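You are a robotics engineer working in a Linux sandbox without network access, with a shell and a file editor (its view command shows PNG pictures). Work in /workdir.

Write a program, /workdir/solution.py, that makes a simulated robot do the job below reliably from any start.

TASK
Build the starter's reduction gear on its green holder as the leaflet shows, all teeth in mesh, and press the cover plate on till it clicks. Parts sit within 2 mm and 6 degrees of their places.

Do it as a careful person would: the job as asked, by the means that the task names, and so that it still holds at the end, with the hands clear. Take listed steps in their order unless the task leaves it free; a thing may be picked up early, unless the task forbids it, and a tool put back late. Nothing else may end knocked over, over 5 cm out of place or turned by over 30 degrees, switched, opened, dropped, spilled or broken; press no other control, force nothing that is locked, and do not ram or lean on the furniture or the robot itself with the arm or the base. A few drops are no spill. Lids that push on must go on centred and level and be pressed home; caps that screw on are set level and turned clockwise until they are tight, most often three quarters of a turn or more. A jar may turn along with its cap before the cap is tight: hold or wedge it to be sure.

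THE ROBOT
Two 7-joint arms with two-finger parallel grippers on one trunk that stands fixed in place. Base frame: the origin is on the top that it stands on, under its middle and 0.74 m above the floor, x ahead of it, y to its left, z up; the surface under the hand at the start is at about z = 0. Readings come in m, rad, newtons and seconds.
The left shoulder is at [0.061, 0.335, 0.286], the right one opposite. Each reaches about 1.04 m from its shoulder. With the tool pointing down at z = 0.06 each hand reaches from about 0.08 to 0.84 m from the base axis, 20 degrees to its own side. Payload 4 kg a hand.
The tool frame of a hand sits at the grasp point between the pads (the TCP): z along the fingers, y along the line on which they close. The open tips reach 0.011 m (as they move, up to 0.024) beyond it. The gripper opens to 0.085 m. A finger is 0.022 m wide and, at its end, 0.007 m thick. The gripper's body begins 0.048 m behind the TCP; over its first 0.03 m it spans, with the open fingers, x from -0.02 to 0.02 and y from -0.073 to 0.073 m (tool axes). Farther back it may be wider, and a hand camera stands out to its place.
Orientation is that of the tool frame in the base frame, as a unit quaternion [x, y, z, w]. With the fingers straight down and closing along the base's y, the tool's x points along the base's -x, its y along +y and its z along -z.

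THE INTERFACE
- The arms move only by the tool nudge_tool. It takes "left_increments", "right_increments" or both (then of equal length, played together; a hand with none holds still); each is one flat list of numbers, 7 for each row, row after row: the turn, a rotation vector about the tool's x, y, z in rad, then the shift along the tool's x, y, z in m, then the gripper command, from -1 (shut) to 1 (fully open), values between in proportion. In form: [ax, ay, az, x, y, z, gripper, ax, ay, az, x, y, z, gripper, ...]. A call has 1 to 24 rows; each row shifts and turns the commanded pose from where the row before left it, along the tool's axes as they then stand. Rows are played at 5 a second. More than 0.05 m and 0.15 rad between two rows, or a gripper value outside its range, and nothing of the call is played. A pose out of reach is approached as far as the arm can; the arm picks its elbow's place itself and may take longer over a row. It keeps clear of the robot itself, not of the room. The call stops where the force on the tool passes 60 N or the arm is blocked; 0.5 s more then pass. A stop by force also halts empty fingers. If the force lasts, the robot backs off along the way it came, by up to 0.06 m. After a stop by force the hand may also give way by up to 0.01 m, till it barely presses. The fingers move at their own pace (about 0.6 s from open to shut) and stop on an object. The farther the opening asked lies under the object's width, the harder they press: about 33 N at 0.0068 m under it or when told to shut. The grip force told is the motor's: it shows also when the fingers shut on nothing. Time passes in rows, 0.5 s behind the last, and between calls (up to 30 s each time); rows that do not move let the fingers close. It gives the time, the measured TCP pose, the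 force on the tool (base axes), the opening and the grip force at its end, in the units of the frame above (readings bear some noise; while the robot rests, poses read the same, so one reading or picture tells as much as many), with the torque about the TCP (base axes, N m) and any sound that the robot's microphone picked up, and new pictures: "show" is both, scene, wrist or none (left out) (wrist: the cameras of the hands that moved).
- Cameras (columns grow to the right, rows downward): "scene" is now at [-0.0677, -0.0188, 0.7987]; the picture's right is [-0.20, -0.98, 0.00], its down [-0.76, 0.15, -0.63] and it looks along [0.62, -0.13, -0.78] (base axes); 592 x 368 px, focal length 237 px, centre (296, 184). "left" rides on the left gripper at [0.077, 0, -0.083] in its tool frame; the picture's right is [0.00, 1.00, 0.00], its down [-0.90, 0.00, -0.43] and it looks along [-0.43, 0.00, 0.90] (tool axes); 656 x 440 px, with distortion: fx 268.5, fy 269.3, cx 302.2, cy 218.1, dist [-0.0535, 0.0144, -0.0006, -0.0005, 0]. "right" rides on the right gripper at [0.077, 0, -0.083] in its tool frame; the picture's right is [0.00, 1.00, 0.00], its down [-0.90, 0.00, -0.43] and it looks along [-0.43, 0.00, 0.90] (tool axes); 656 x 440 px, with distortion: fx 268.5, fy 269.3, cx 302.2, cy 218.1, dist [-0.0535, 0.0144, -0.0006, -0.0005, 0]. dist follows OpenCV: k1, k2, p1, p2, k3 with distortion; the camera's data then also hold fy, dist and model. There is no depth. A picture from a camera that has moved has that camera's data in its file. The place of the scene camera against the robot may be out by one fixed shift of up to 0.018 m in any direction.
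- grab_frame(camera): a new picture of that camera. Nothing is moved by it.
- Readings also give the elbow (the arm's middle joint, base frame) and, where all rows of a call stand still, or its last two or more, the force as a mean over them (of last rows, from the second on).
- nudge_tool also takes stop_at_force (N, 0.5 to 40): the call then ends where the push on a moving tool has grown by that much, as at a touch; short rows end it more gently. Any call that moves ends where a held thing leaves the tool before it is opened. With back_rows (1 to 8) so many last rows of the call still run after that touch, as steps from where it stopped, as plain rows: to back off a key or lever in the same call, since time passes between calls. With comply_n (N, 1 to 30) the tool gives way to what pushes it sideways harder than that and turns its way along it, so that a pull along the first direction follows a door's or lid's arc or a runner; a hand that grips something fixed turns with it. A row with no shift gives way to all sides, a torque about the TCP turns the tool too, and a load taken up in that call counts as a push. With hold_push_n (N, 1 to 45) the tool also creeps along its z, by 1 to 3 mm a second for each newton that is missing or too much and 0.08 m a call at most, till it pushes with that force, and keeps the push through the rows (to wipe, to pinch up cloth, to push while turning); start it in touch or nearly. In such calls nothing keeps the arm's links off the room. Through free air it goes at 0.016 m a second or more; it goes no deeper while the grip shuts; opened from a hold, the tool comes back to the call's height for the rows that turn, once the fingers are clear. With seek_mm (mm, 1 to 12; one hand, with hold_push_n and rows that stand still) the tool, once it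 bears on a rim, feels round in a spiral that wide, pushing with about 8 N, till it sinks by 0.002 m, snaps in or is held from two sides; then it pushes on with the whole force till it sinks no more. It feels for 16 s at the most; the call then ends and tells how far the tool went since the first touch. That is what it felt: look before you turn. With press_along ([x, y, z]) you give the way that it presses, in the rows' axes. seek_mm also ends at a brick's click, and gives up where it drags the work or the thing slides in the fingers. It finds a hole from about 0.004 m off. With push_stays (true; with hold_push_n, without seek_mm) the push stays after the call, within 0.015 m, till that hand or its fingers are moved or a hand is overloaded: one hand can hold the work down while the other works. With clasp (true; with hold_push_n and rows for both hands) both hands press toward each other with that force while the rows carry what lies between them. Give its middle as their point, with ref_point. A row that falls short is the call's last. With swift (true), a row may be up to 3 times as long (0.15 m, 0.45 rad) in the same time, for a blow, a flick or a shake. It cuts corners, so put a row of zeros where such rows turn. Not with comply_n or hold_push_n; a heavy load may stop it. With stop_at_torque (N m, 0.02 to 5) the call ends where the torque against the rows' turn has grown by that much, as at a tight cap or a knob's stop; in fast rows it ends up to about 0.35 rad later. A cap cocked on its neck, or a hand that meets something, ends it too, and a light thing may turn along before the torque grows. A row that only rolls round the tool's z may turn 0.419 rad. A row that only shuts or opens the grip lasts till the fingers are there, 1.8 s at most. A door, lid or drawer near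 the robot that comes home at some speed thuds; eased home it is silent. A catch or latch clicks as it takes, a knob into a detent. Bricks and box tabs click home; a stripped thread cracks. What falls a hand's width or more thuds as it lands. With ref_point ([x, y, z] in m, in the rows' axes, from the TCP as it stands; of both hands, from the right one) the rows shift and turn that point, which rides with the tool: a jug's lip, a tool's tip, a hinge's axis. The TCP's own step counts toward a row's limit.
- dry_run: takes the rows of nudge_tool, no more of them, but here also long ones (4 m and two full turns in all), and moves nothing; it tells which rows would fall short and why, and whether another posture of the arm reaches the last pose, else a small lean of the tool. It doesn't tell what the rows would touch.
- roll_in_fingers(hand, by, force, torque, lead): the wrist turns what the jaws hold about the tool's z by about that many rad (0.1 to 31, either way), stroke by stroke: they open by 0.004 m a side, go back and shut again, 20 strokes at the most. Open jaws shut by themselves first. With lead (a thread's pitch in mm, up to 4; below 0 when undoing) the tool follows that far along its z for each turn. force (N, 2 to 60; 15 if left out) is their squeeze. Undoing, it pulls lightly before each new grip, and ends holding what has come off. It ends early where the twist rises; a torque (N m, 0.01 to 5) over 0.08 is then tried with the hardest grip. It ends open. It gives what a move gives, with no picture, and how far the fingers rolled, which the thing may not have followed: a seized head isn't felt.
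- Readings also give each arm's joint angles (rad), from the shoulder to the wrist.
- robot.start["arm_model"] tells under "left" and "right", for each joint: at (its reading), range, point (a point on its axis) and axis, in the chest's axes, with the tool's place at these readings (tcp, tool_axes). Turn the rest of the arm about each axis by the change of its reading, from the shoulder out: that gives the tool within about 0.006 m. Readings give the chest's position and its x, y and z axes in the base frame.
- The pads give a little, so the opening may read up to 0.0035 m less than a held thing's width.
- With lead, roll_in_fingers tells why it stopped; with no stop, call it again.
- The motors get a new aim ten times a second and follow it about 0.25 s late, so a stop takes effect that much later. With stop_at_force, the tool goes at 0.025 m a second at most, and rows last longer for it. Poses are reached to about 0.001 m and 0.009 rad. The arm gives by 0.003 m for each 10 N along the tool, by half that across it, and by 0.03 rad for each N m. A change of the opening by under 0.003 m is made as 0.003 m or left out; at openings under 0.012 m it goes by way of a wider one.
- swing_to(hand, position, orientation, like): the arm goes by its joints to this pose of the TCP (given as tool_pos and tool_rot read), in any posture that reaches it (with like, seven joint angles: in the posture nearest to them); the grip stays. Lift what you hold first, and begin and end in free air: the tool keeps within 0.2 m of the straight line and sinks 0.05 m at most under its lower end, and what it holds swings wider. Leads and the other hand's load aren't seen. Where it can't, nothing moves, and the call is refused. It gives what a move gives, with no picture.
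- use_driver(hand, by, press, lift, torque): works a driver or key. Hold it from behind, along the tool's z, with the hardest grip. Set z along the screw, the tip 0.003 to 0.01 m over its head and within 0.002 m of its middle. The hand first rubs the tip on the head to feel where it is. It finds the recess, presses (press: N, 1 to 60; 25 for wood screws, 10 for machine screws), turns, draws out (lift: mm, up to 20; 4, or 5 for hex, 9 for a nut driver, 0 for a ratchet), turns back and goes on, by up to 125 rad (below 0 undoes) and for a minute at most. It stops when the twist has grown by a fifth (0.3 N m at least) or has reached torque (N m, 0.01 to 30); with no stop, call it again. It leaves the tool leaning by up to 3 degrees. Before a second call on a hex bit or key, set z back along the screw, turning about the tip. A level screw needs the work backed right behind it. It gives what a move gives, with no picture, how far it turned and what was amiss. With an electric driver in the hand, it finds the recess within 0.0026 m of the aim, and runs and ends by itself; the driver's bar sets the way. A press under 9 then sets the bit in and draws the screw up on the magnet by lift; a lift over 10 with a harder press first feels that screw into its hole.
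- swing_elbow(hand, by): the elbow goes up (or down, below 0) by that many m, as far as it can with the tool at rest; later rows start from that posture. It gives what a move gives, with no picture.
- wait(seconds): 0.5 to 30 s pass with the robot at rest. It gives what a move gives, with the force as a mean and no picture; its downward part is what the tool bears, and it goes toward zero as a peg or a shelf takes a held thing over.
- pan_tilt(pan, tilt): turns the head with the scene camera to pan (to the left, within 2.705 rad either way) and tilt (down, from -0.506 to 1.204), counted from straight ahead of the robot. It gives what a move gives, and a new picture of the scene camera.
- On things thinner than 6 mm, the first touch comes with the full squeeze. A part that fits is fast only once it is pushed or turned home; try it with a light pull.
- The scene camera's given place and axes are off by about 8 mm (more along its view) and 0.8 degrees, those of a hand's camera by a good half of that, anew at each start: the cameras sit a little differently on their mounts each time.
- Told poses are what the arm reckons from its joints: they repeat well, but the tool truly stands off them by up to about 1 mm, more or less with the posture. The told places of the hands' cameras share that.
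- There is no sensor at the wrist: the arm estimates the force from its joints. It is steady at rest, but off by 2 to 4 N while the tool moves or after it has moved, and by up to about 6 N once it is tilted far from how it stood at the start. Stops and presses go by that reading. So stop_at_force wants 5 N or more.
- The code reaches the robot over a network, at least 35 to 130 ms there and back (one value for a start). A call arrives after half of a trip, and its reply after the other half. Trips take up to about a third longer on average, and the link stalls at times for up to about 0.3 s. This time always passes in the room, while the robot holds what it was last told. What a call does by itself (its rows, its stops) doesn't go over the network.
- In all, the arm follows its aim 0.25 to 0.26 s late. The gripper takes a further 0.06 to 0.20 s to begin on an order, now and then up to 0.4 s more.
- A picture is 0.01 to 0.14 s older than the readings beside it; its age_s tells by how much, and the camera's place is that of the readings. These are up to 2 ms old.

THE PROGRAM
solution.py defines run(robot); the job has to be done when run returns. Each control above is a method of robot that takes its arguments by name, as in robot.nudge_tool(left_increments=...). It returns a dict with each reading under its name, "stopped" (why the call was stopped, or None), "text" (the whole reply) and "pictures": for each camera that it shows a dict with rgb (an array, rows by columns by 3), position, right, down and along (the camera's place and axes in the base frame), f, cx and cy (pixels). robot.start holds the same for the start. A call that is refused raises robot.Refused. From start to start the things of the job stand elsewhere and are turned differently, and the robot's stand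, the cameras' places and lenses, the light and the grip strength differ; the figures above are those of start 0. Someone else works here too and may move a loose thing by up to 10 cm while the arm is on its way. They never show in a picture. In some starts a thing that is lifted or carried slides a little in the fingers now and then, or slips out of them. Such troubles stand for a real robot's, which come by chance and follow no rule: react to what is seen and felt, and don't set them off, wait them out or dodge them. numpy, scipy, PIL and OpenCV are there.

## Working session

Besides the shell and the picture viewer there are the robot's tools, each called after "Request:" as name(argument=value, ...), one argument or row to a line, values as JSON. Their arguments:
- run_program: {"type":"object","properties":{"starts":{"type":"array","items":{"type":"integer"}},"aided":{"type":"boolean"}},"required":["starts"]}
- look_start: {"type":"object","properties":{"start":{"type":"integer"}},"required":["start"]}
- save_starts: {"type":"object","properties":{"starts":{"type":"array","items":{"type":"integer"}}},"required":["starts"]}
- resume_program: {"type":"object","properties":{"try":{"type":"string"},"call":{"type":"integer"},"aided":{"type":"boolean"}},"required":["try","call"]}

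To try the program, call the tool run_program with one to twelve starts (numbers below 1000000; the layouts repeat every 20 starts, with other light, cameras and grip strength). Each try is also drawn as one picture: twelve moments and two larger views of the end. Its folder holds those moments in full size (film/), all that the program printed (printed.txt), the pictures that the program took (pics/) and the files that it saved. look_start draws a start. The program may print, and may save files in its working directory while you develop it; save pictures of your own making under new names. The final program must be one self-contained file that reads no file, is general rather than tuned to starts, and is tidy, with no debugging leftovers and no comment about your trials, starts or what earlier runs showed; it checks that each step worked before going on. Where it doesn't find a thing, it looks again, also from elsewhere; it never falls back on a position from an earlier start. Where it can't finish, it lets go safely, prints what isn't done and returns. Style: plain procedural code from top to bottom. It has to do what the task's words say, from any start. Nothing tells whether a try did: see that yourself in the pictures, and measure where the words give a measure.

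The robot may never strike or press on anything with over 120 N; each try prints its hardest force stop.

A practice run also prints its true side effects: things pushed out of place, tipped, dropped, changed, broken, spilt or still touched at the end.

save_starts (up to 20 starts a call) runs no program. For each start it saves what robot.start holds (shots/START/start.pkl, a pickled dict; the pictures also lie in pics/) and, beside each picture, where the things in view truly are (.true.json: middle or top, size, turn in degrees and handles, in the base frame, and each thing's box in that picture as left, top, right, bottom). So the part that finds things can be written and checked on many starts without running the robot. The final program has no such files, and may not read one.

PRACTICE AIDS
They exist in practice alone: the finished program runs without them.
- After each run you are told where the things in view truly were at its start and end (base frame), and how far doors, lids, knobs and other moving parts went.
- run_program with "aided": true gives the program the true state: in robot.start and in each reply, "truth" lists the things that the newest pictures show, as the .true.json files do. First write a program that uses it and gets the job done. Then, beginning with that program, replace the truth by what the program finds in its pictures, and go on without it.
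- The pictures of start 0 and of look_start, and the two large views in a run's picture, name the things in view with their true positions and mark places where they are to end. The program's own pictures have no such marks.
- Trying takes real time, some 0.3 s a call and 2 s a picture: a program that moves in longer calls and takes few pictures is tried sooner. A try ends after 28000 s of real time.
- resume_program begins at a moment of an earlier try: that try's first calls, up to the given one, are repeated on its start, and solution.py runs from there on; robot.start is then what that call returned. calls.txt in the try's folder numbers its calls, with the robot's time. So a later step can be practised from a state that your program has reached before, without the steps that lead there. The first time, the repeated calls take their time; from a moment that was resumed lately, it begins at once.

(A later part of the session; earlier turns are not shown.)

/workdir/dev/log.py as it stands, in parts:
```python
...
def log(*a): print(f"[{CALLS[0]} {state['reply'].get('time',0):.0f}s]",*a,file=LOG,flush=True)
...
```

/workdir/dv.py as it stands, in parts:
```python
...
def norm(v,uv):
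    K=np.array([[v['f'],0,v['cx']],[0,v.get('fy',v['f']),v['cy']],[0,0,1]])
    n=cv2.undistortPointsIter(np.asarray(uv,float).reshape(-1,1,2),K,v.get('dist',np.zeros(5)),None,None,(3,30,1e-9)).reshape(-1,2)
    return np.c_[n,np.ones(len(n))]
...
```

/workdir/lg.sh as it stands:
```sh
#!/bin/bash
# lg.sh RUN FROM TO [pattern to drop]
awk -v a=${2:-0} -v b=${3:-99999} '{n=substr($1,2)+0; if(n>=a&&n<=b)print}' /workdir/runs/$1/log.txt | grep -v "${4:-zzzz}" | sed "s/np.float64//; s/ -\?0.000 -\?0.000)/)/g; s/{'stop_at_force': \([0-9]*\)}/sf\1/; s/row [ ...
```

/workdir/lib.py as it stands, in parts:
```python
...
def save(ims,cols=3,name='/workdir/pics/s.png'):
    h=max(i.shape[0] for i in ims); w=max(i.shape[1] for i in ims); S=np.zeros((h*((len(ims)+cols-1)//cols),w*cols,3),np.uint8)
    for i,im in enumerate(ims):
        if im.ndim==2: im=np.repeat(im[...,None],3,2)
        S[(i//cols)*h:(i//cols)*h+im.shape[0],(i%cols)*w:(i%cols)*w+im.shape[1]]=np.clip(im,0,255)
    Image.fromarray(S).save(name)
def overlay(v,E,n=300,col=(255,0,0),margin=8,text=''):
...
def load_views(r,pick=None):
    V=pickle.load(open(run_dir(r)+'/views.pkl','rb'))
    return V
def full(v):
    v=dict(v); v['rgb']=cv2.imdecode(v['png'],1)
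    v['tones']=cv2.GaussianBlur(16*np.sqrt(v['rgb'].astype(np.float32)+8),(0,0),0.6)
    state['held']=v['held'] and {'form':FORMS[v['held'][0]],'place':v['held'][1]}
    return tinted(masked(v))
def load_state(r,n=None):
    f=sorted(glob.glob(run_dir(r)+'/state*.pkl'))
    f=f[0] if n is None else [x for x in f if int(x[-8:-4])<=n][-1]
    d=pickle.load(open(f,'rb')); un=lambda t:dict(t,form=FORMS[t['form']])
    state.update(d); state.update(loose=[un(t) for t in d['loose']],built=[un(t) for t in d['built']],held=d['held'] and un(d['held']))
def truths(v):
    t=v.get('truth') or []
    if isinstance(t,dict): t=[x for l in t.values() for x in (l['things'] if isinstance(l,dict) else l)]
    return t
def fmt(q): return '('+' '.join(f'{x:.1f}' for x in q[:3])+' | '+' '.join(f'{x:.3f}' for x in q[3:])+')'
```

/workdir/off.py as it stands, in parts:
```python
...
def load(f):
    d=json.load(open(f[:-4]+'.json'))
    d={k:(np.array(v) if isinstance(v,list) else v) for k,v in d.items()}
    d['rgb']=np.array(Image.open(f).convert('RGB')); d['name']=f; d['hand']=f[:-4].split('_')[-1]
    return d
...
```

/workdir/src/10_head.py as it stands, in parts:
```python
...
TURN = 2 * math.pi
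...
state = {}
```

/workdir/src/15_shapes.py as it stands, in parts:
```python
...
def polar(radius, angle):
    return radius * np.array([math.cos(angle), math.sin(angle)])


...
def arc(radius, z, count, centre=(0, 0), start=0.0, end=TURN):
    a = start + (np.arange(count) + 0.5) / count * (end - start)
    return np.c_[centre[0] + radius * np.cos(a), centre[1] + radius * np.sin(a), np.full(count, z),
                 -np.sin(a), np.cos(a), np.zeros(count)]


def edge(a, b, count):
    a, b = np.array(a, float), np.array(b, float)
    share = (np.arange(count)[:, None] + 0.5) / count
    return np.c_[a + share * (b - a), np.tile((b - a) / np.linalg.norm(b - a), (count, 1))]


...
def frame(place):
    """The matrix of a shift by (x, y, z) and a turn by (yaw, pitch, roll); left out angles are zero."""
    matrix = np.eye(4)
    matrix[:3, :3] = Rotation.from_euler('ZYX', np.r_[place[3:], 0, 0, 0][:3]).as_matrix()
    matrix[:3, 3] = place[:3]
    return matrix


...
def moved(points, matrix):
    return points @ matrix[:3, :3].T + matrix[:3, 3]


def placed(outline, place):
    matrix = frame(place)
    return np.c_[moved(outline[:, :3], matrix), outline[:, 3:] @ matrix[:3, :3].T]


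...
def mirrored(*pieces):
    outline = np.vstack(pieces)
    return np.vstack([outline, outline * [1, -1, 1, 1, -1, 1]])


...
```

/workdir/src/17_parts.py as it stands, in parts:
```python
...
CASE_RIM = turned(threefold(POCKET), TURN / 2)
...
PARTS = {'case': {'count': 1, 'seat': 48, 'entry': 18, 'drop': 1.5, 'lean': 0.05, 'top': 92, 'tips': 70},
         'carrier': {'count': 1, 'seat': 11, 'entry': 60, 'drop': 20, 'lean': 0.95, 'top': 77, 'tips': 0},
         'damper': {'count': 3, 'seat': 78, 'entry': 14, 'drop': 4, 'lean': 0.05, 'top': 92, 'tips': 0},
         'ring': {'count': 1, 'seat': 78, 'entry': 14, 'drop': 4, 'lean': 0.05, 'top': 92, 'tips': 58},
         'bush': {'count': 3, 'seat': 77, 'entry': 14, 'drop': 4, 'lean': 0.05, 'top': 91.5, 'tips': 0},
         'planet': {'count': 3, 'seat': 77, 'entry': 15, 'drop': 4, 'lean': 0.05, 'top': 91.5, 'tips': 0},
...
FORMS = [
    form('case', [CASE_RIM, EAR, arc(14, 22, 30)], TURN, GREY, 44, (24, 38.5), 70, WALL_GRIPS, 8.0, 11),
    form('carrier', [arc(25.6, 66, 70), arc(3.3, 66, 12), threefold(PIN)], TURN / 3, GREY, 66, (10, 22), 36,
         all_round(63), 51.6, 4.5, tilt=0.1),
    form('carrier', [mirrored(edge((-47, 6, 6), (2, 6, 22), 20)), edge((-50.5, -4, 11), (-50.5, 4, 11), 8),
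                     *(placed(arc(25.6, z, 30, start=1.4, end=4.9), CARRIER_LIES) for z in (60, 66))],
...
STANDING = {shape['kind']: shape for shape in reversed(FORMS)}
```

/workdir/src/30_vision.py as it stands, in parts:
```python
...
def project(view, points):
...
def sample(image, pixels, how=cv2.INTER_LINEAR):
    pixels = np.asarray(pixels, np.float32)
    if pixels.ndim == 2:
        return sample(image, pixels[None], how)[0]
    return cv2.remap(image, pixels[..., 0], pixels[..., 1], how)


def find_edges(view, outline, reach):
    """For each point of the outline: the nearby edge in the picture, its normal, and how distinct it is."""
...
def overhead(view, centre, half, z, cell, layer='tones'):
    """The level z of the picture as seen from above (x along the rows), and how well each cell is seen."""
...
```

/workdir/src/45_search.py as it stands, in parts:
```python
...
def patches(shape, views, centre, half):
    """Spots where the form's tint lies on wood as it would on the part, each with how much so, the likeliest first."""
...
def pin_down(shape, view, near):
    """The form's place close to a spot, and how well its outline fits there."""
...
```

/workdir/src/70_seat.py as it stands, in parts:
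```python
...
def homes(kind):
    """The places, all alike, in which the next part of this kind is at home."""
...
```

```bash
cd /workdir && ./lg.sh 026_start1 77 640 "refine\|move grasp\|press_home" | cut -c1-170 | head -130
```

```text
[77] press True
[77] BUILT case True real 249
[78] choose carrier (right, (212.8 -3.8 79.1 | -0.225), 0)
[80] revisit carrier (212.8 -3.8 -0.2 | 0.473) -> (carrier, (212.7 -4.1 -0.9 | 0.539), (0.84))
[81] choose carrier (right, (212.7 -4.1 78.4 | -0.159), 0)
[88] grasp None w 41.3 (0.4 -0.0 -79.5 | 0.698 -0.001 -0.001)
[91] choose carrier-lying (right, (147.4 157.5 36.6 | 0.132 -0.800 0.000), 0)
[93] revisit carrier-lying (164.4 159.8 -0.7 | 3.273) -> (carrier-lying, (144.9 86.3 -0.4 | 2.473), (0.69))
[94] choose carrier-lying (right, (131.4 97.0 37.0 | -0.668 -0.800 -0.000), 0)
[96] revisit carrier-lying (144.9 86.3 -0.4 | 2.473) -> None
[142] STOCK {left: array([356.97, -40.07,  -0.71,   0.  ]), right: array([357.37, -40.12,  -0.55,  -0.  ])} [463.37 199.95   0.     1.56] [524.87 -15.28   0.    -0.06]
[142] carrier-lying(144,86)0.71 ring(327,268)0.94 bush(455,-231)0.97 bush(290,-289)0.92 bush(309,92)0.86 bush(250,452)0.65 planet(312,-201)0.99 planet(357,-136)0.94 plane
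[145] choose carrier-lying (right, (131.0 96.5 36.7 | -0.667 -0.800 0.000), 0)
[149] revisit carrier-lying (144.5 85.9 -0.7 | 2.475) -> (carrier-lying, (144.8 86.1 -0.5 | 2.469), (0.62))
[150] choose carrier-lying (right, (131.3 96.8 36.9 | -0.673 -0.800 0.000), 0)
[157] grasp None w 51.9 (-15.6 -0.0 -39.2 | -3.142 -0.802 0.000)
[159] gear True (357.2 -40.0 -0.4 | -0.015) pin 0.000
[159] inhand (-1.7 -0.7 1.7 | -0.002 0.024 0.019) 0.28
[164] move insert r (355.4 -49.9 145.2 | -1.745 0.446 -0.002) e (-0.0 0.1 28.9 | -0.000 -0.001 -0.002) F [1.1, -1.0, 3.5] w 51.5 sf6  TOUCH
[165] bear_down insert r (355.8 -50.9 108.5 | -1.760 0.438 -0.004) e (0.4 -1.0 -36.7 | -0.015 -0.009 -0.003) F [1.6, 0.5, 2.6] w 51.5 {hold_push_n: 8, seek_mm: 3}  it san
[165] insert True (0.4 -0.9 24.6 | -0.015 -0.010 -0.004)
[172] press True
[172] BUILT carrier True real 509
[173] choose damper (right, (338.4 165.6 32.3 | -3.279), 0)
[175] revisit damper (338.4 165.6 -0.7 | 1.433) -> (damper, (339.5 165.8 -0.5 | 1.431), (0.77))
[176] choose damper (right, (339.5 165.8 32.5 | -3.281), 0)
[184] grasp None w 8.6 (0.5 -0.0 -33.7 | -1.571 0.000 0.002)
[186] gear True (357.1 -40.5 -0.4 | 0.003) pin 0.000
[186] inhand (-0.2 0.0 0.1 | -0.006 0.008 0.014) 0.76
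[191] move insert r (314.0 -40.3 116.7 | -1.568 0.007 -0.001) e (-0.2 -0.1 -0.4 | -0.000 0.005 -0.001) F [0.0, 0.5, 1.8] w 8.2 sf6  
[191] insert True (-0.2 -0.1 5.5 | -0.000 0.005 -0.001)
[198] press True
[198] BUILT damper True real 554
[199] choose damper (right, (477.1 -60.2 32.3 | -3.147), 0)
[201] revisit damper (477.1 -60.2 -0.7 | 1.566) -> (damper, (477.6 -59.5 -0.5 | 1.502), (0.81))
[202] choose damper (right, (477.6 -59.5 32.5 | -3.210), 0)
[209] grasp None w 8.6 (0.4 0.0 -32.5 | -1.571 0.000 -0.002)
[211] gear True (357.5 -40.8 -0.7 | -0.002) pin 0.000
[211] inhand (-0.1 0.0 0.1 | -0.011 0.013 0.008) 1.0
[216] move insert r (379.4 -77.7 116.8 | -2.618 -0.001 0.004) e (0.1 0.0 -0.0 | 0.002 0.001 0.004) F [1.3, -0.5, 1.8] w 8.6 sf6  
[216] insert True (0.1 0.0 7.0 | 0.002 0.001 0.004)
[223] press True
[223] BUILT damper True real 599
[224] choose damper (right, (227.0 -83.8 32.5 | -1.813), 0)
[226] revisit damper (227.0 -83.8 -0.5 | 2.899) -> (damper, (225.9 -85.3 -0.5 | 2.900), (0.8))
[227] choose damper (right, (225.9 -85.3 32.5 | -1.812), 0)
[234] grasp None w 8.6 (0.2 -0.0 -33.1 | -1.571 0.000 0.003)
[236] gear True (357.2 -40.6 -0.6 | 0.001) pin 0.000
[236] inhand (0.0 -0.0 0.0 | -0.017 0.014 0.001) 0.64
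[241] move insert r (378.1 -3.4 116.5 | -0.522 0.001 0.002) e (-0.4 -0.0 -0.4 | 0.001 -0.003 0.002) F [1.7, -0.4, 0.8] w 8.6 sf6  
[241] insert True (-0.4 -0.0 6.0 | 0.001 -0.003 0.002)
[248] press True
[248] BUILT damper True real 640
[249] choose ring (right, (326.8 268.3 24.4 | -1.181), 0)
[251] revisit ring (326.8 268.3 -0.3 | 0.913) -> (ring, (326.7 268.3 0.1 | 0.913), (0.93))
[252] choose ring (right, (326.7 268.3 24.8 | -1.181), 0)
[259] grasp None w 70.6 (-0.4 -0.0 -25.2 | 2.094)
[261] gear True (357.2 -40.3 -0.7 | 0.001) pin 0.000
[261] inhand (-1.2 -0.1 1.3 | 0.001 -0.005 0.015) 0.84
[266] move insert r (357.6 -40.5 108.9 | -1.045 -0.002 0.001) e (0.2 0.1 0.3 | 0.001 -0.001 0.001) F [1.4, -0.2, 0.9] w 70.6 sf6  
[266] insert True (0.2 0.1 6.4 | 0.001 -0.001 0.001)
[273] press True
[273] BUILT ring True real 671
[274] choose bush (right, (455.4 -231.1 31.1 | -1.254), 0)
[276] revisit bush (455.4 -231.1 -0.6 | -0.207) -> (bush, (455.2 -231.3 -0.6 | 0.234), (0.97))
[277] choose bush (right, (455.2 -231.3 31.1 | -1.511), 0)
[284] grasp None w 10.9 (0.5 0.0 -31.9 | 1.745 -0.000 0.001)
[286] gear True (357.4 -40.7 -0.2 | -0.001) pin 0.444
[286] inhand (0.5 -0.2 -0.5 | 0.000 0.010 0.026) 0.9
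[292] move insert r (374.3 -32.6 117.1 | -1.748 -0.000 -0.003) e (-0.2 -0.5 -0.2 | -0.002 0.001 -0.003) F [0.4, 0.7, 1.2] w 10.9 sf6  
[292] insert True (-0.2 -0.5 8.4 | -0.002 0.001 -0.003)
[300] press True
[300] BUILT bush True real 703
[301] choose bush (right, (289.6 -289.1 31.1 | -1.907), 0)
[303] revisit bush (289.6 -289.1 -0.6 | 0.187) -> (bush, (289.5 -289.3 -0.5 | 0.072), (0.98))
[304] choose bush (right, (289.5 -289.3 31.2 | -2.022), 0)
[311] grasp None w 10.9 (0.7 -0.0 -32.5 | 2.094 0.001 -0.002)
[314] gear True (357.5 -40.4 -0.5 | -0.001) pin 0.416
[314] inhand (-1.0 0.0 1.6 | -0.000 -0.026 0.033) 0.73
[321] move insert r (342.6 -28.8 119.9 | -2.093 0.004 0.000) e (-0.1 0.1 2.9 | 0.002 0.002 0.000) F [0.7, 0.4, 1.4] w 10.9 sf6  TOUCH
[322] bear_down insert r (342.3 -33.5 110.2 | -2.099 0.009 -0.016) e (-0.3 -4.7 -9.7 | -0.006 0.005 -0.016) F [4.1, -0.6, 8.0] w 10.9 {hold_push_n: 8, seek_mm: 3}  
[322] insert True (-0.4 -4.6 1.2 | -0.005 0.006 -0.016)
[324] move withdraw r (340.0 -34.1 131.7 | -2.097 0.006 -0.018) e (-2.3 -0.6 -3.5 | 0.002 -0.003 -0.002) F [1.1, 0.1, -0.2] w 17.5 {}  
[330] press True
[330] BUILT bush True real 801
[331] choose bush (right, (308.6 92.2 31.0 | -2.028), 0)
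[333] revisit bush (308.6 92.2 -0.7 | -0.283) -> (bush, (309.3 91.8 -0.6 | -0.303), (0.99))
[334] choose bush (right, (309.3 91.8 31.1 | -2.048), 0)
[341] grasp None w 10.9 (-0.1 0.0 -32.1 | 1.745 0.000 -0.001)
[343] gear True (357.4 -39.5 -0.8 | -0.016) pin 0.452
[343] inhand (-0.4 -0.0 0.6 | 0.000 0.001 0.028) 0.86
[349] move insert r (355.6 -58.3 126.9 | -2.099 0.000 0.007) e (-0.4 0.1 10.2 | -0.004 -0.001 0.007) F [-0.9, 0.0, 4.0] w 10.9 sf6  TOUCH
[350] bear_down insert r (356.0 -55.2 121.3 | -2.099 0.001 -0.002) e (0.4 3.1 -5.6 | -0.000 0.001 -0.009) F [0.3, 0.1, 2.4] w 10.9 {hold_push_n: 8, seek_mm: 3}  it sank a
[355] move insert r (356.1 -58.6 125.6 | -2.096 0.002 0.001) e (0.1 -0.2 8.9 | -0.002 0.001 0.001) F [0.9, 0.1, 1.3] w 10.9 sf6  TOUCH
[356] bear_down insert r (355.6 -55.7 115.2 | -2.096 -0.004 0.011) e (-0.5 2.9 -10.4 | -0.000 -0.006 0.010) F [1.3, 0.1, 7.9] w 10.9 {hold_push_n: 8, seek_mm: 4}  
[356] insert True (-0.4 2.7 7.0 | -0.002 -0.005 0.011)
[358] move withdraw r (354.3 -57.1 137.0 | -2.096 -0.003 0.012) e (-1.3 -1.4 -3.2 | 0.000 0.002 0.001) F [0.3, -0.1, 0.7] w 17.5 {}  
[364] press True
[364] BUILT bush True real 940
[365] choose planet (right, (311.6 -201.3 30.8 | -2.354), 0)
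[367] revisit planet (311.6 -201.3 -0.6 | -0.260) -> (planet, (312.0 -202.5 -0.6 | -0.072), (0.94))
[368] choose planet (right, (312.0 -202.5 30.8 | -2.516), 0)
[375] grasp None w 24.6 (0.0 0.0 -30.9 | 2.443 -0.001 0.001)
[377] gear True (357.6 -40.7 -0.9 | 0.014) pin 0.329
[377] inhand (-4.3 -0.0 7.3 | -0.000 0.048 -0.052) 0.97
[386] move insert r (375.7 -34.7 121.3 | -2.786) e (0.3 -0.1 5.0 | -0.006 0.001 -0.000) F [0.2, -1.4, 3.0] w 24.6 sf6  TOUCH
[387] bear_down insert r (369.5 -39.2 115.1 | -2.751 0.020 -0.006) e (-6.2 -4.5 -6.2 | 0.034 0.020 -0.006) F [3.0, 5.5, 8.9] w 24.6 {hold_push_n: 8, seek_mm: 3}  
[387] insert True (-5.9 -4.6 8.1 | 0.029 0.021 -0.006)
[389] move withdraw r (367.6 -44.3 134.6 | -2.753 0.003 -0.004) e (-1.9 -5.1 -5.5 | -0.002 -0.017 0.003) F [1.1, -0.6, 0.3] w 31.2 {}  
[395] press True
[395] BUILT planet True real 1031
[396] choose planet (right, (356.7 -136.5 30.6 | -2.094), 0)
[398] revisit planet (356.7 -136.5 -0.7 | -0.000) -> (planet, (356.7 -136.9 -0.6 | -0.012), (0.95))
[399] choose planet (right, (356.7 -136.9 30.8 | -2.107), 0)
[406] grasp None w 24.6 (0.4 0.0 -31.6 | 2.094 0.001 -0.001)
[408] gear True (358.0 -40.2 -0.8 | -0.003) pin 0.258
[408] inhand (-1.4 0.0 0.9 | -0.000 -0.049 0.022) 0.84
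[417] move insert r (344.7 -26.2 128.0 | -2.010 0.004 -0.002) e (-0.2 0.4 11.7 | -0.002 0.003 -0.002) F [0.2, -0.3, 2.1] w 24.6 sf6  TOUCH
[418] bear_down insert r (344.9 -27.0 124.7 | -2.023 0.002 0.001) e (0.2 -0.8 -3.3 | -0.013 -0.002 0.003) F [-3.7, 3.0, 10.7] w 24.6 {hold_push_n: 8, seek_mm: 3}  
[419] move insert r (346.0 -29.6 140.3 | -2.022 0.002 0.001) e (1.1 -2.6 -4.4 | 0.001) F [-0.7, 0.1, 1.5] w 24.6 {}  
[425] move insert r (344.5 -26.0 126.6 | -2.003 0.002 0.001) e (-0.4 0.6 10.3 | 0.005 0.001 0.001) F [0.0, 0.0, 0.6] w 24.6 sf6  TOUCH
[426] bear_down insert r (351.0 -22.7 123.2 | -2.020 -0.002 0.003) e (6.5 3.3 -3.4 | -0.017 -0.004 0.002) F [-0.1, 1.4, 8.1] w 24.6 {hold_push_n: 8, seek_mm: 4}  
[427] move insert r (350.7 -24.7 140.0 | -2.020 -0.002 0.003) e (-0.3 -2.0 -3.2 | 0.000) F [0.8, 0.4, 0.7] w 24.6 {}  
[432] move insert r (345.0 -26.1 123.1 | -2.010 0.004 -0.002) e (0.1 0.5 6.8 | -0.002 0.003 -0.002) F [0.1, -0.7, 3.0] w 24.6 sf6  TOUCH
[433] bear_down insert r (346.2 -22.8 115.9 | -2.006 -0.004 -0.005) e (1.2 3.3 -7.2 | 0.004 -0.008 -0.003) F [0.2, -0.5, 2.2] w 24.6 {hold_push_n: 8, seek_mm: 5}  it sank
[433] insert True (1.3 3.8 8.0 | 0.002 -0.005 -0.005)
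[440] press True
[440] BUILT planet True real 1229
[444] choose planet (left, (227.4 -250.5 30.6 | 3.078), 0)
[446] DRY left hand would fall short: row 7, 8 (row 7: the arm would meet the other arm; short by 0.009 m and 0.0 rad; no clear posture reaches the last pose from here; i
```

```bash
cd /workdir && ./lg.sh 026_start1 81 89;  ./lg.sh 026_start1 540 580 "refine\|move grasp\|choose" | cut -c1-170; cat > t7.py <<'E'
from lib import *
V=load_views('026_start1/'[:-1]+'') if 0 else pickle.load(open('runs/026_start1/views.pkl','rb'))
ims=[]
for n in (286,314,343,377,408):
    v=full([v for v in V if v['n']==n][0])
    print(n,[(t['name'][:12],t['centre'],t['yaw']) for t in truths(v) if 'carrier' in t['name'] or 'bush' in t['name'] and t['centre'][2]>0.05])
    im,_,_=overhead(v,(357.3,-40.2),42,90,0.3,'rgb'); ims.append(im[::-1,::-1])
v=full([v for v in V if 84<=v['n']<=86][0]); ims.append(v['rgb'][80:361,160:441])
save(ims,3)
E
python t7.py
```

```text
[81] choose carrier (right, (212.7 -4.1 78.4 | -0.159), 0)
[84] move grasp r (212.8 -4.0 96.4 | -0.160 0.002 -0.002) e (0.1 0.1 -0.5 | -0.001 0.002 -0.002) F [-0.4, 0.3, 2.3] w 64.0 sf12  
[84] refine 1 (-0.6 -0.0 0.6 | 0.002) 0.77
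[84] refine 2 (-0.0 -0.0 -0.0 | 0.001) 0.77
[85] move grasp r (212.4 -4.2 78.3 | -0.160 0.002 -0.002) e (-0.2 -0.1 -0.1 | -0.001 0.002 -0.002) F [0.6, 0.0, 1.7] w 64.0 sf9  
[88] move grasp r (212.6 -4.5 172.8 | -0.160 0.000 0.006) e (-0.0 -0.4 -28.7 | -0.001 0.000 0.006) F [0.8, 0.1, 0.0] w 41.3 {}  the held thing left the tool; the commanded pose is now the 
[88] grasp None w 41.3 (0.4 -0.0 -79.5 | 0.698 -0.001 -0.001)
[546] grasp None w 24.6 (0.1 -0.0 -31.0 | -2.443)
[548] gear True (356.7 -39.6 -0.6 | -0.008) pin 0.561
[548] inhand (-3.5 -0.3 6.5 | -0.000 0.090 0.075) 0.91
[553] move insert l (357.9 -59.1 125.3 | 2.356 -0.004 -0.000) e (0.4 -0.6 8.8 | -0.003 -0.004 -0.000) F [0.2, -0.7, 2.7] w 24.6 sf6  TOUCH
[554] bear_down insert l (356.2 -58.8 125.0 | 2.375 0.008 0.003) e (-1.7 0.3 -0.3 | 0.020 0.012 0.004) F [0.4, 0.1, 7.8] w 24.6 {hold_push_n: 8, seek_mm: 3}  
[555] move insert l (356.0 -57.8 139.9 | 2.358 0.003 0.003) e (-0.2 1.0 -5.1 | -0.018 -0.004 -0.000) F [-0.5, -1.5, 1.5] w 24.6 {}  
[559] move insert l (358.0 -59.7 125.3 | 2.360 0.004 0.000) e (0.5 -1.2 8.8 | 0.002 0.004 0.000) F [-0.5, -1.5, 2.0] w 24.6 sf6  TOUCH
[560] bear_down insert l (360.9 -62.2 124.0 | 2.358 0.002 -0.005) e (2.9 -2.5 -1.3 | -0.003 -0.002 -0.006) F [-0.3, -0.8, 9.1] w 24.6 {hold_push_n: 8, seek_mm: 4}  
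[561] move insert l (359.8 -60.1 139.9 | 2.358 -0.003 0.003) e (-1.1 2.1 -4.1 | 0.000 -0.005 0.009) F [-1.5, -0.5, 1.9] w 24.6 {}  
[566] move insert l (356.6 -59.3 125.1 | 2.358 -0.001 -0.002) e (-0.9 -0.8 8.6 | -0.001 -0.001 -0.002) F [0.7, 0.8, 2.3] w 24.6 sf6  TOUCH
[567] bear_down insert l (357.4 -57.6 118.3 | 2.381 -0.001 -0.013) e (0.8 1.7 -6.8 | 0.023 0.000 -0.011) F [-0.8, 0.2, 2.8] w 24.6 {hold_push_n: 8, seek_mm: 5}  it sank a
[567] insert True (-0.1 0.9 10.9 | 0.022 -0.001 -0.013)
[571] move press_home l (356.8 -58.7 127.2 | 2.379 0.004 0.000) e (-0.6 -0.3 0.1 | -0.001 0.004 0.000) F [0.6, 0.1, 2.6] w 0.0 sf8  
[572] move press_home l (358.1 -59.4 124.5 | 2.377 0.007 0.001) e (0.7 -1.0 13.4 | -0.003 0.007 0.001) F [-0.1, -0.5, 1.3] w 0.0 sf7  TOUCH
[573] bear_down press_home l (357.9 -59.2 114.1 | 2.377 -0.000 0.004) e (-0.2 0.2 -10.4 | -0.000 -0.007 0.003) F [-1.5, 1.9, 14.9] w 0.0 {hold_push_n: 15}  
[575] move withdraw l (357.6 -58.4 128.9 | 2.377 0.002 0.006) e (-0.3 0.8 -6.1 | 0.000 0.003 0.001) F [-0.6, 0.6, 1.2] w 0.0 {}  
[576] press True
[576] BUILT planet True real 2024
[579] revisit sun (460.4 160.0 -0.7 | 0.074) -> None
286 [('planet carri', [0.357, -0.04, 0.051], -62.0), ('planet bush', [0.344, -0.117, 0.129], 22.0)]
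314 [('planet carri', [0.357, -0.041, 0.051], -65.0), ('planet bush', [0.318, -0.107, 0.129], 52.0), ('planet bush', [0.374, -0.033, 0.083], 20.0)]
343 [('planet carri', [0.357, -0.039, 0.051], -62.0), ('planet bush', [0.318, -0.106, 0.129], 159.0), ('planet bush', [0.341, -0.029, 0.083], 40.0), ('planet bush', [0.374, -0.03, 0.083], 19.0)]
377 [('planet carri', [0.357, -0.04, 0.051], -70.0), ('planet bush', [0.354, -0.058, 0.083], 165.0), ('planet bush', [0.343, -0.028, 0.083], 32.0), ('planet bush', [0.375, -0.034, 0.083], 11.0)]
408 [('planet carri', [0.357, -0.04, 0.051], -75.0), ('planet bush', [0.352, -0.059, 0.083], 161.0), ('planet bush', [0.344, -0.027, 0.083], 27.0), ('planet bush', [0.376, -0.035, 0.083], 9.0)]
```

View /workdir/pics/s.png

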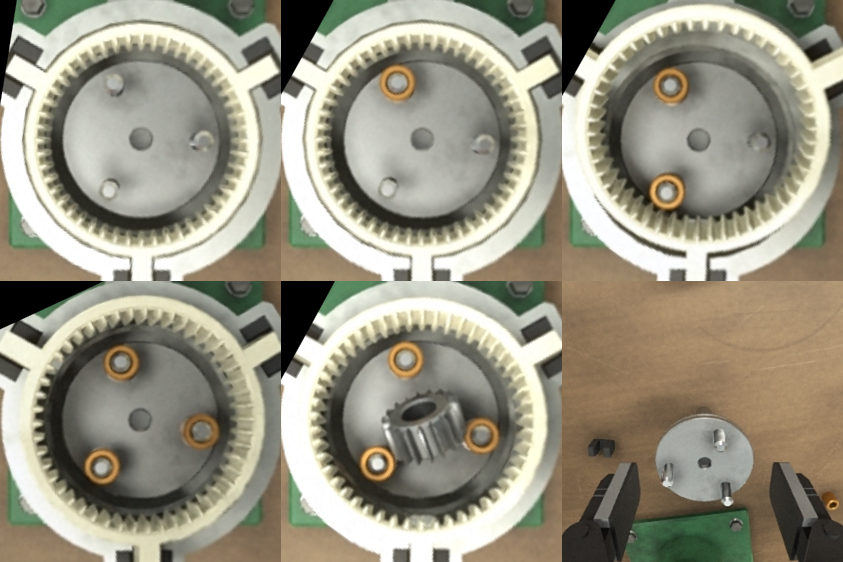

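```bash
cd /workdir && cat > t8.py <<'E'
from lib import *
NAME={'case':'gear case','carrier':'planet carrier','damper':'gear damper','ring':'ring gear','bush':'planet bush','planet':'planet gear','sun':'sun gear','cover':'cover plate'}
MID={'case':(6.8,0,22),'carrier':(0,0,40),'damper':(0,0,7),'ring':(0,0,7),'bush':(0,0,6),'planet':(0,0,6),'sun':(0,0,80),'cover':(0,0,6.5)}
if __name__=='__main__':
  for r in sys.argv[1:]:
    V=pickle.load(open(f'runs/{r}/views.pkl','rb')); print(r)
    for v in V:
        if not v['held']: continue
        sh=FORMS[v['held'][0]]; k=sh['kind']
        exp=moved(np.array(MID[k]),frame(v['tool'])@frame(v['held'][1])@frame(sh['origin']))
        ts=[t for t in truths(v) if t['name']==NAME[k]]
        if not ts: print(v['n'],k,'none'); continue
        t=min(ts,key=lambda t:np.linalg.norm(np.array(t['centre'])*1000-exp))
        d=(np.array(t['centre'])*1000-exp)@frame(v['tool'])[:3,:3]
        print('  ',v['n'],k,np.round(d,1),'tilt',t['tilt'],'w %.1f'%v['width'])
E
python t8.py 025_start0 026_start1 026_start9 026_start18 026_start8
```

```text
025_start0
   95 carrier [0.7 0.3 0.8] tilt 1 w 51.8
   123 damper [-0.3 -0.3  0.8] tilt 2 w 8.3
   149 damper [-0.  -0.6  1.6] tilt 2 w 8.3
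   174 damper [ 0.1 -0.2  1.5] tilt 1 w 8.3
   199 ring [-1.9  4.2  1.2] tilt 0 w 70.4
   225 bush [ 0.4 -0.4  1.4] tilt 1 w 10.9
   252 bush [-0.4  0.4  0.5] tilt 1 w 10.9
   279 bush [0.5 0.3 0.8] tilt 1 w 10.9
   305 planet [-0.2  0.5  0.9] tilt 0 w 24.3
   331 planet [0.7 0.4 0.8] tilt 0 w 24.3
   356 planet [ 0.4 -0.2  0.2] tilt 0 w 24.3
   385 sun [ 0.6 -0.3  0.8] tilt 0 w 11.5
   416 cover [0.9 0.8 1.4] tilt 0 w 31.7
026_start1
   61 case [-0.4  0.2  0.9] tilt 0 w 8.2
   159 carrier [-2.7 -0.5 -1.8] tilt 20 w 51.5
   186 damper [-0.3  0.1  0.2] tilt 2 w 8.6
   211 damper [-0.1 -1.   1. ] tilt 2 w 8.6
   236 damper [-0.8  0.3  0.8] tilt 2 w 8.6
   261 ring [-2.7 -4.4  0.8] tilt 0 w 70.6
   286 bush [0.4 0.1 0.4] tilt 1 w 10.9
   314 bush [-0.  -0.4  1.4] tilt 1 w 10.9
   343 bush [-0.1 -0.9  1.3] tilt 1 w 10.9
   377 planet [ 0.9 -0.6  0.8] tilt 0 w 24.6
   408 planet [-0.7  0.1  1.1] tilt 0 w 24.6
   460 planet [0.3 0.2 1.6] tilt 0 w 24.6
   504 planet [ 0.5 -0.4  0.9] tilt 1 w 24.6
   548 planet [ 0.3 -0.5  0.7] tilt 0 w 24.6
026_start9
   63 case [ 0.1 -1.4  1.1] tilt 0 w 8.0
   94 carrier [0.9 0.3 2.7] tilt 2 w 51.6
026_start18
   60 case [0.1 0.3 1.2] tilt 0 w 7.9
026_start8
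   61 case [-0.8  0.7  0.6] tilt 0 w 8.0
```

```bash
cd /workdir && cat > t7.py <<'E'
from lib import *
V=pickle.load(open('runs/025_start0/views.pkl','rb'))
ims=[]
for n in (95,123,149,199,225,305,331,385,416):
    v=full([v for v in V if v['n']==n][0])
    im,_,_=overhead(v,(357.3,-39.7),56,90,0.36,'rgb'); ims.append(im[::-1,::-1])
save(ims,3)
E
python t7.py
```

```text
(no output)
```

View /workdir/pics/s.png

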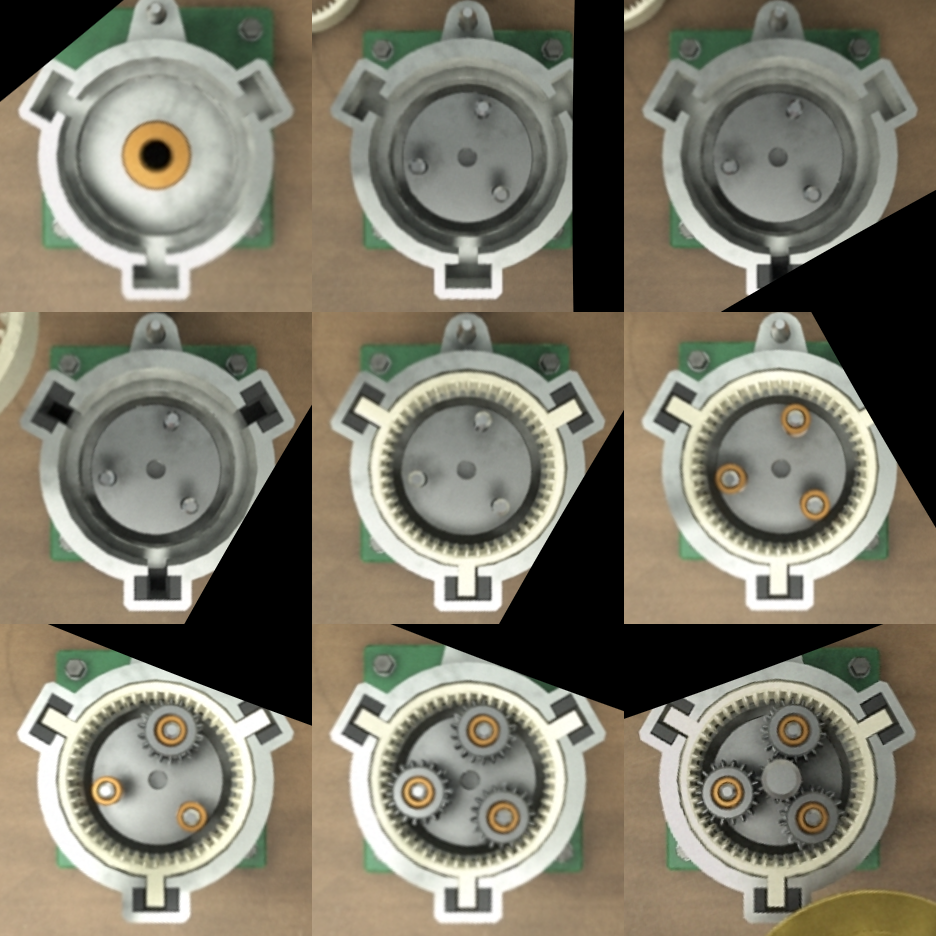

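```bash
cd /workdir && cat > t9.py <<'E'
from lib import *
ims=[]
for r,n,k,xy in (('025_start0',375,'sun',(463,144)),('026_start1',579,'sun',(462,161)),('025_start0',113,'damper',(227,-90)),('026_start1',96,'carrier',(144.9,86.3)),('026_start1',149,'carrier',(144.9,86.3)),('026_start8',77,'carrier',(431.6,10.7))):
    V=pickle.load(open(f'runs/{r}/views.pkl','rb')); load_state(r if r[2]!='5' else '024')
    v=full([v for v in V if v['n']==n][0])
    sh=FORMS[2] if k=='carrier' else STANDING[k]
    ps=sorted(patches(sh,[v],np.array(xy),130),key=lambda p:np.linalg.norm(p[1]-xy))
    print(k,[(round(float(a),2),b.round()) for a,b in ps[:3]],[(t['centre'],t['yaw'],t['tilt']) for t in truths(v) if k in t['name']][:1])
    p,s=pin_down(sh,v,ps[0][1]); print('   ',fmt(p),s)
    ims.append(overlay(v,placed(sh['outline'],p),330,margin=14))
save(ims,3)
E
python t9.py
```

```text
sun [(1.0, array([464., 144.])), (0.49, array([502., 176.])), (0.44, array([382.,  65.]))] [([0.463, 0.144, 0.08], -95.0, 0)]
    (463.2 143.5 -0.5 | 0.052 0.000 0.000) 0.6221706434639317
sun [(1.0, array([462., 160.])), (0.42, array([382.,  78.]))] [([0.462, 0.161, 0.08], -91.0, 0)]
    (462.3 160.3 -1.0 | -0.001 0.000 0.000) 0.46259240004846386
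damper [(1.0, array([228., -90.])), (1.0, array([226., -90.])), (1.0, array([228., -91.]))] [([0.201, 0.079, 0.007], -158.0, 0)]
    (226.8 -90.1 -0.5 | 2.927 0.000 0.000) 0.6745828518277106
carrier [(1.0, array([151.,  81.])), (1.0, array([153.,  79.])), (1.0, array([154.,  78.]))] [([0.153, 0.079, 0.018], 23.0, 71)]
    (144.6 86.0 -0.7 | 2.468 0.000 0.000) 0.5944117880511962
carrier [(1.0, array([153.,  79.])), (1.0, array([159.,  75.])), (1.0, array([160.,  73.]))] [([0.153, 0.079, 0.018], 23.0, 71)]
    (143.6 87.6 -0.9 | 2.436 0.000 0.000) 0.46897015493159155
carrier [(0.39, array([446.,  11.]))] [([0.422, 0.016, 0.018], -169.0, 71)]
    (432.4 13.9 -0.7 | 5.796 0.000 0.000) 0.5006037702413191
```

View /workdir/pics/s.png

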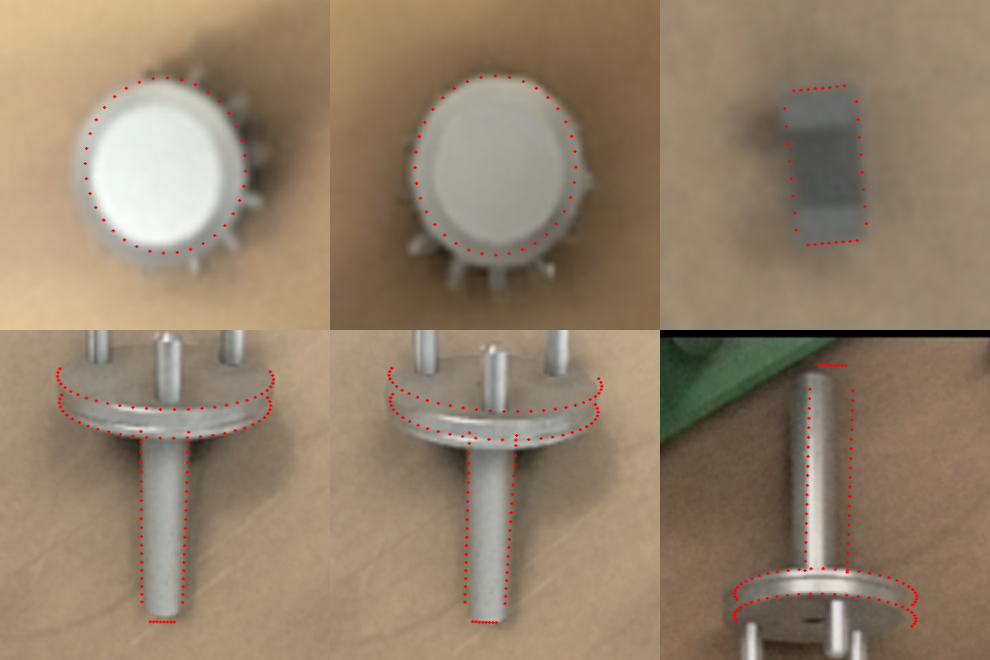

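```bash
cd /workdir && cat > t10.py <<'E'
from lib import *
def teeth(view,centre,radius,z,count):
    circles=np.stack([placed(arc(radius+by,z,10*count),np.r_[centre[:3],0])[:,:3] for by in (-0.5,0,0.5)])
    shade=sample(view['tints'],project(view,circles),cv2.INTER_CUBIC)[...,2].mean(axis=0)
    ok=sample(view['clear'],project(view,circles[1]),cv2.INTER_NEAREST)>0
    return np.mean(((shade-shade[ok].mean())*np.exp(1j*(np.arange(10*count)+0.5)*TURN/10))[ok])
def tint_at(view,pts):
    return np.median(sample(view['tints'],project(view,pts[:,:3])),axis=0)
import re
for r in ('025_start0','026_start1'):
    V=pickle.load(open(f'runs/{r}/views.pkl','rb')); load_state(r if r[2]!='5' else '024')
    L={int(m[1]):(np.array([float(x) for x in m.groups()[1:5]]),float(m[6])) for m in re.finditer(r'\[(\d+) \d+s\]  gear True \((\S+) (\S+) (\S+) \| (\S+)\) pin (\S+)',open(f'runs/{r}/log.txt').read())}
    for v in V:
        if v['n'] not in L or v['n']>420: continue
        ax,pin=L[v['n']]; v=full(v)
        D=[];P=[];B=[]
        for k in range(3):
            a=ax[3]+math.pi+k*TURN/3
            pr=np.array([(42.95+x,y,92,0,0,0) for x in(-2,0,2) for y in (-6.5,-5.5,5.5,6.5)],float); rim=np.array([(*polar(38.7,b),92,0,0,0) for b in (-.5,-.45,-.4,.4,.45,.5)])
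            D.append((tint_at(v,placed(pr,np.r_[ax[:3],a]))-tint_at(v,placed(rim,np.r_[ax[:3],a])))[2])
            c=np.r_[ax[:2]+polar(18.75,pin+k*TURN/3),ax[2]]
            P.append(abs(teeth(v,c,10.9,88.5,18))); B.append(tint_at(v,placed(arc(4.4,88.5,30),c))[0])
        print(v['n'],v['built'],'damp',np.array(D),'ring %.2f'%abs(teeth(v,ax,29.8,91.5,48)),'bush',np.array(B),'planet',np.array(P))
E
python t10.py
```

```text
95 1 damp [-0.75 -0.58 -0.84] ring 0.00 bush [-0.36 -0.31 -0.34] planet [0.01 0.   0.  ]
123 2 damp [-1.25 -0.18 -0.53] ring 0.00 bush [-0.4  -0.34 -0.33] planet [0. 0. 0.]
149 3 damp [-0.47 -0.36 -0.56] ring 0.00 bush [-0.41 -0.36 -0.4 ] planet [0.   0.01 0.  ]
174 4 damp [-0.8  -0.38 -1.03] ring 0.00 bush [-0.37 -0.32 -0.35] planet [0.   0.01 0.01]
199 5 damp [-0.92 -0.87 -0.86] ring 0.00 bush [-0.41 -0.34 -0.36] planet [0.01 0.01 0.01]
225 6 damp [-0.9  -0.88 -0.89] ring 0.08 bush [-0.4  -0.35 -0.34] planet [0.01 0.02 0.05]
252 7 damp [-0.9  -0.72 -0.98] ring 0.08 bush [ 0.38 -0.34 -0.32] planet [0.01 0.03 0.05]
279 8 damp [-0.92 -0.21 -0.91] ring 0.09 bush [ 0.43  0.41 -0.31] planet [0.01 0.02 0.04]
305 9 damp [-0.92 -0.46 -1.  ] ring 0.09 bush [0.44 0.4  0.44] planet [0.02 0.03 0.04]
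331 10 damp [-1.07 -0.74 -0.95] ring 0.10 bush [0.41 0.33 0.41] planet [0.04 0.02 0.03]
356 11 damp [-1.06 -0.81 -0.98] ring 0.10 bush [0.4  0.34 0.4 ] planet [0.04 0.15 0.04]
385 12 damp [-0.86 -0.85 -0.98] ring 0.12 bush [0.37 0.33 0.38] planet [0.04 0.12 0.03]
416 13 damp [-0.97 -0.89 -0.86] ring 0.13 bush [0.39 0.37 0.38] planet [0.06 0.16 0.02]
61 0 damp [ 0.1   0.09 -0.01] ring 0.00 bush [-0.54 -0.45 -0.5 ] planet [0.02 0.01 0.01]
159 1 damp [-0.42 -0.5   0.  ] ring 0.01 bush [-0.3   0.   -0.35] planet [0.01 0.02 0.03]
186 2 damp [-0.92 -0.39 -0.8 ] ring 0.00 bush [-0.42 -0.35 -0.38] planet [0.01 0.01 0.  ]
211 3 damp [-0.79 -0.41 -0.88] ring 0.00 bush [-0.4  -0.35 -0.36] planet [0.01 0.01 0.01]
236 4 damp [-1.   -0.8  -0.79] ring 0.00 bush [-0.43 -0.39 -0.38] planet [0.   0.01 0.  ]
261 5 damp [-0.85 -0.8  -0.93] ring 0.00 bush [-0.43 -0.38 -0.38] planet [0.   0.01 0.01]
286 6 damp [-0.88 -0.82 -0.91] ring 0.08 bush [-0.4  -0.33 -0.37] planet [0.03 0.02 0.02]
314 7 damp [-0.87 -0.83 -0.91] ring 0.09 bush [ 0.37 -0.34 -0.37] planet [0.04 0.04 0.02]
343 8 damp [-0.88 -1.62 -0.75] ring 0.01 bush [ 0.37  0.37 -0.37] planet [0.01 0.01 0.  ]
377 9 damp [-1.05 -0.82 -1.06] ring 0.11 bush [0.38 0.38 0.37] planet [0.01 0.   0.02]
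408 10 damp [-0.9  -0.77 -0.56] ring 0.10 bush [0.36 0.39 0.35] planet [0.03 0.01 0.  ]
```

```bash
cd /workdir && cat > t10.py <<'E'
from lib import *
def spokes(radius,z,count):
    o=arc(radius,z,count); return np.c_[o[:,:3],o[:,4],-o[:,3],o[:,5]]
MARKS={'case':CASE_RIM,'carrier':arc(25.6,66,60),'damper':mirrored(edge((-2.5,3.6,13),(2.5,3.6,13),8)),'ring':spokes(30,13.5,100),'bush':arc(5.5,11.5,28),'planet':spokes(11,11.5,50),'sun':arc(5.5,101,36),'cover':arc(16,13,40)}
import re
for r in ('025_start0','026_start1'):
    V=pickle.load(open(f'runs/{r}/views.pkl','rb')); load_state(r if r[2]!='5' else '024')
    L={int(m[1]):(np.array([float(x) for x in m.groups()[1:5]]),float(m[6])) for m in re.finditer(r'\[(\d+) \d+s\]  gear True \((\S+) (\S+) (\S+) \| (\S+)\) pin (\S+)',open(f'runs/{r}/log.txt').read())}
    for v in V:
        if v['n'] not in L or v['n']>420: continue
        state['axis'],state['pin']=L[v['n']]; v=full(v); out=''
        for kind in PARTS:
            out+=' '+kind[:4]
            for k in range(PARTS[kind]['count']):
                state['built']=[{'form':STANDING[kind]}]*k
                _,_,w,seen=find_edges(v,placed(MARKS[kind],homes(kind)[0]),2)
                out+=' %.2f'%np.median(w[seen]) if seen.mean()>0.7 else ' ----'
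        print('%3d %2d'%(v['n'],v['built']),out)
E
python t10.py
```

```text
 95  1  case 1.00 carr 0.73 damp 0.17 0.60 0.24 ring 0.22 bush 0.35 0.59 0.36 plan 0.19 0.41 0.29 sun 1.00 cove 0.16
123  2  case 1.00 carr 1.00 damp 0.28 ---- 0.45 ring 0.16 bush 0.23 0.20 0.26 plan 0.17 0.29 0.13 sun 0.09 cove 0.13
149  3  case 1.00 carr 1.00 damp ---- 0.27 0.22 ring 0.16 bush 0.48 0.15 0.16 plan 0.16 0.19 0.14 sun 0.14 cove 0.13
174  4  case 1.00 carr 1.00 damp 1.00 ---- 0.25 ring 0.24 bush 0.19 0.32 0.28 plan 0.22 0.29 0.18 sun 0.09 cove 0.16
199  5  case 1.00 carr 1.00 damp 1.00 0.96 1.00 ring 0.17 bush 0.36 0.24 0.15 plan 0.18 0.26 0.14 sun 0.12 cove 0.13
225  6  case 1.00 carr 1.00 damp 1.00 1.00 1.00 ring 1.00 bush 0.46 0.30 0.28 plan 0.24 0.25 0.21 sun 0.10 cove 0.13
252  7  case 1.00 carr 1.00 damp 1.00 1.00 1.00 ring 1.00 bush 1.00 0.32 0.36 plan 0.26 0.27 0.19 sun 0.11 cove 0.15
279  8  case 1.00 carr 1.00 damp 1.00 ---- 1.00 ring 1.00 bush 1.00 1.00 0.31 plan 0.20 0.34 0.18 sun 0.11 cove 0.11
305  9  case 1.00 carr 1.00 damp 1.00 ---- 1.00 ring 1.00 bush 1.00 1.00 1.00 plan 0.23 0.27 0.25 sun 0.11 cove 0.20
331 10  case 1.00 carr 1.00 damp 1.00 1.00 1.00 ring 1.00 bush 1.00 1.00 1.00 plan 1.00 0.47 0.22 sun 0.16 cove 0.20
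356 11  case 1.00 carr 1.00 damp 1.00 1.00 1.00 ring 1.00 bush 1.00 1.00 1.00 plan 1.00 1.00 0.21 sun 0.18 cove 0.23
385 12  case 1.00 carr 1.00 damp 1.00 1.00 1.00 ring 1.00 bush 1.00 1.00 1.00 plan 1.00 1.00 1.00 sun 0.36 cove 0.29
416 13  case 1.00 carr 1.00 damp 1.00 1.00 1.00 ring 1.00 bush 1.00 1.00 1.00 plan 1.00 1.00 1.00 sun 1.00 cove 0.49
 61  0  case 0.24 carr 0.15 damp 0.17 0.28 0.21 ring 0.18 bush 0.15 0.18 0.23 plan 0.35 0.23 0.28 sun 0.38 cove 0.21
159  1  case ---- carr ---- damp 0.40 0.48 ---- ring ---- bush ---- ---- 0.22 plan ---- ---- 0.22 sun ---- cove ----
186  2  case 1.00 carr 1.00 damp 0.27 0.52 0.44 ring 0.19 bush 0.40 0.29 0.32 plan 0.24 0.41 0.29 sun 0.12 cove 0.20
211  3  case 1.00 carr 1.00 damp 1.00 0.36 0.35 ring 0.20 bush 0.33 0.28 0.40 plan 0.19 0.35 0.30 sun 0.14 cove 0.17
236  4  case 1.00 carr 1.00 damp 1.00 1.00 0.31 ring 0.18 bush 0.44 0.31 0.33 plan 0.32 0.22 0.26 sun 0.13 cove 0.18
261  5  case 1.00 carr 1.00 damp 1.00 1.00 1.00 ring 0.19 bush 0.38 0.24 0.34 plan 0.26 0.21 0.30 sun 0.12 cove 0.17
286  6  case 1.00 carr 1.00 damp 1.00 1.00 1.00 ring 1.00 bush 0.41 0.21 0.41 plan 0.19 0.33 0.31 sun 0.11 cove 0.21
314  7  case 1.00 carr 1.00 damp 1.00 1.00 ---- ring 1.00 bush 1.00 0.25 0.38 plan 0.22 0.31 0.34 sun 0.12 cove 0.16
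343  8  case 1.00 carr 1.00 damp 1.00 0.60 ---- ring 0.98 bush 1.00 1.00 0.39 plan 0.19 0.72 0.33 sun 0.13 cove 0.42
377  9  case 1.00 carr 1.00 damp 0.68 1.00 1.00 ring 1.00 bush 1.00 1.00 1.00 plan 0.30 0.42 0.29 sun 0.14 cove 0.31
408 10  case 1.00 carr 1.00 damp 1.00 1.00 ---- ring 1.00 bush 1.00 1.00 1.00 plan 0.44 0.53 0.71 sun 1.00 cove 0.33
```

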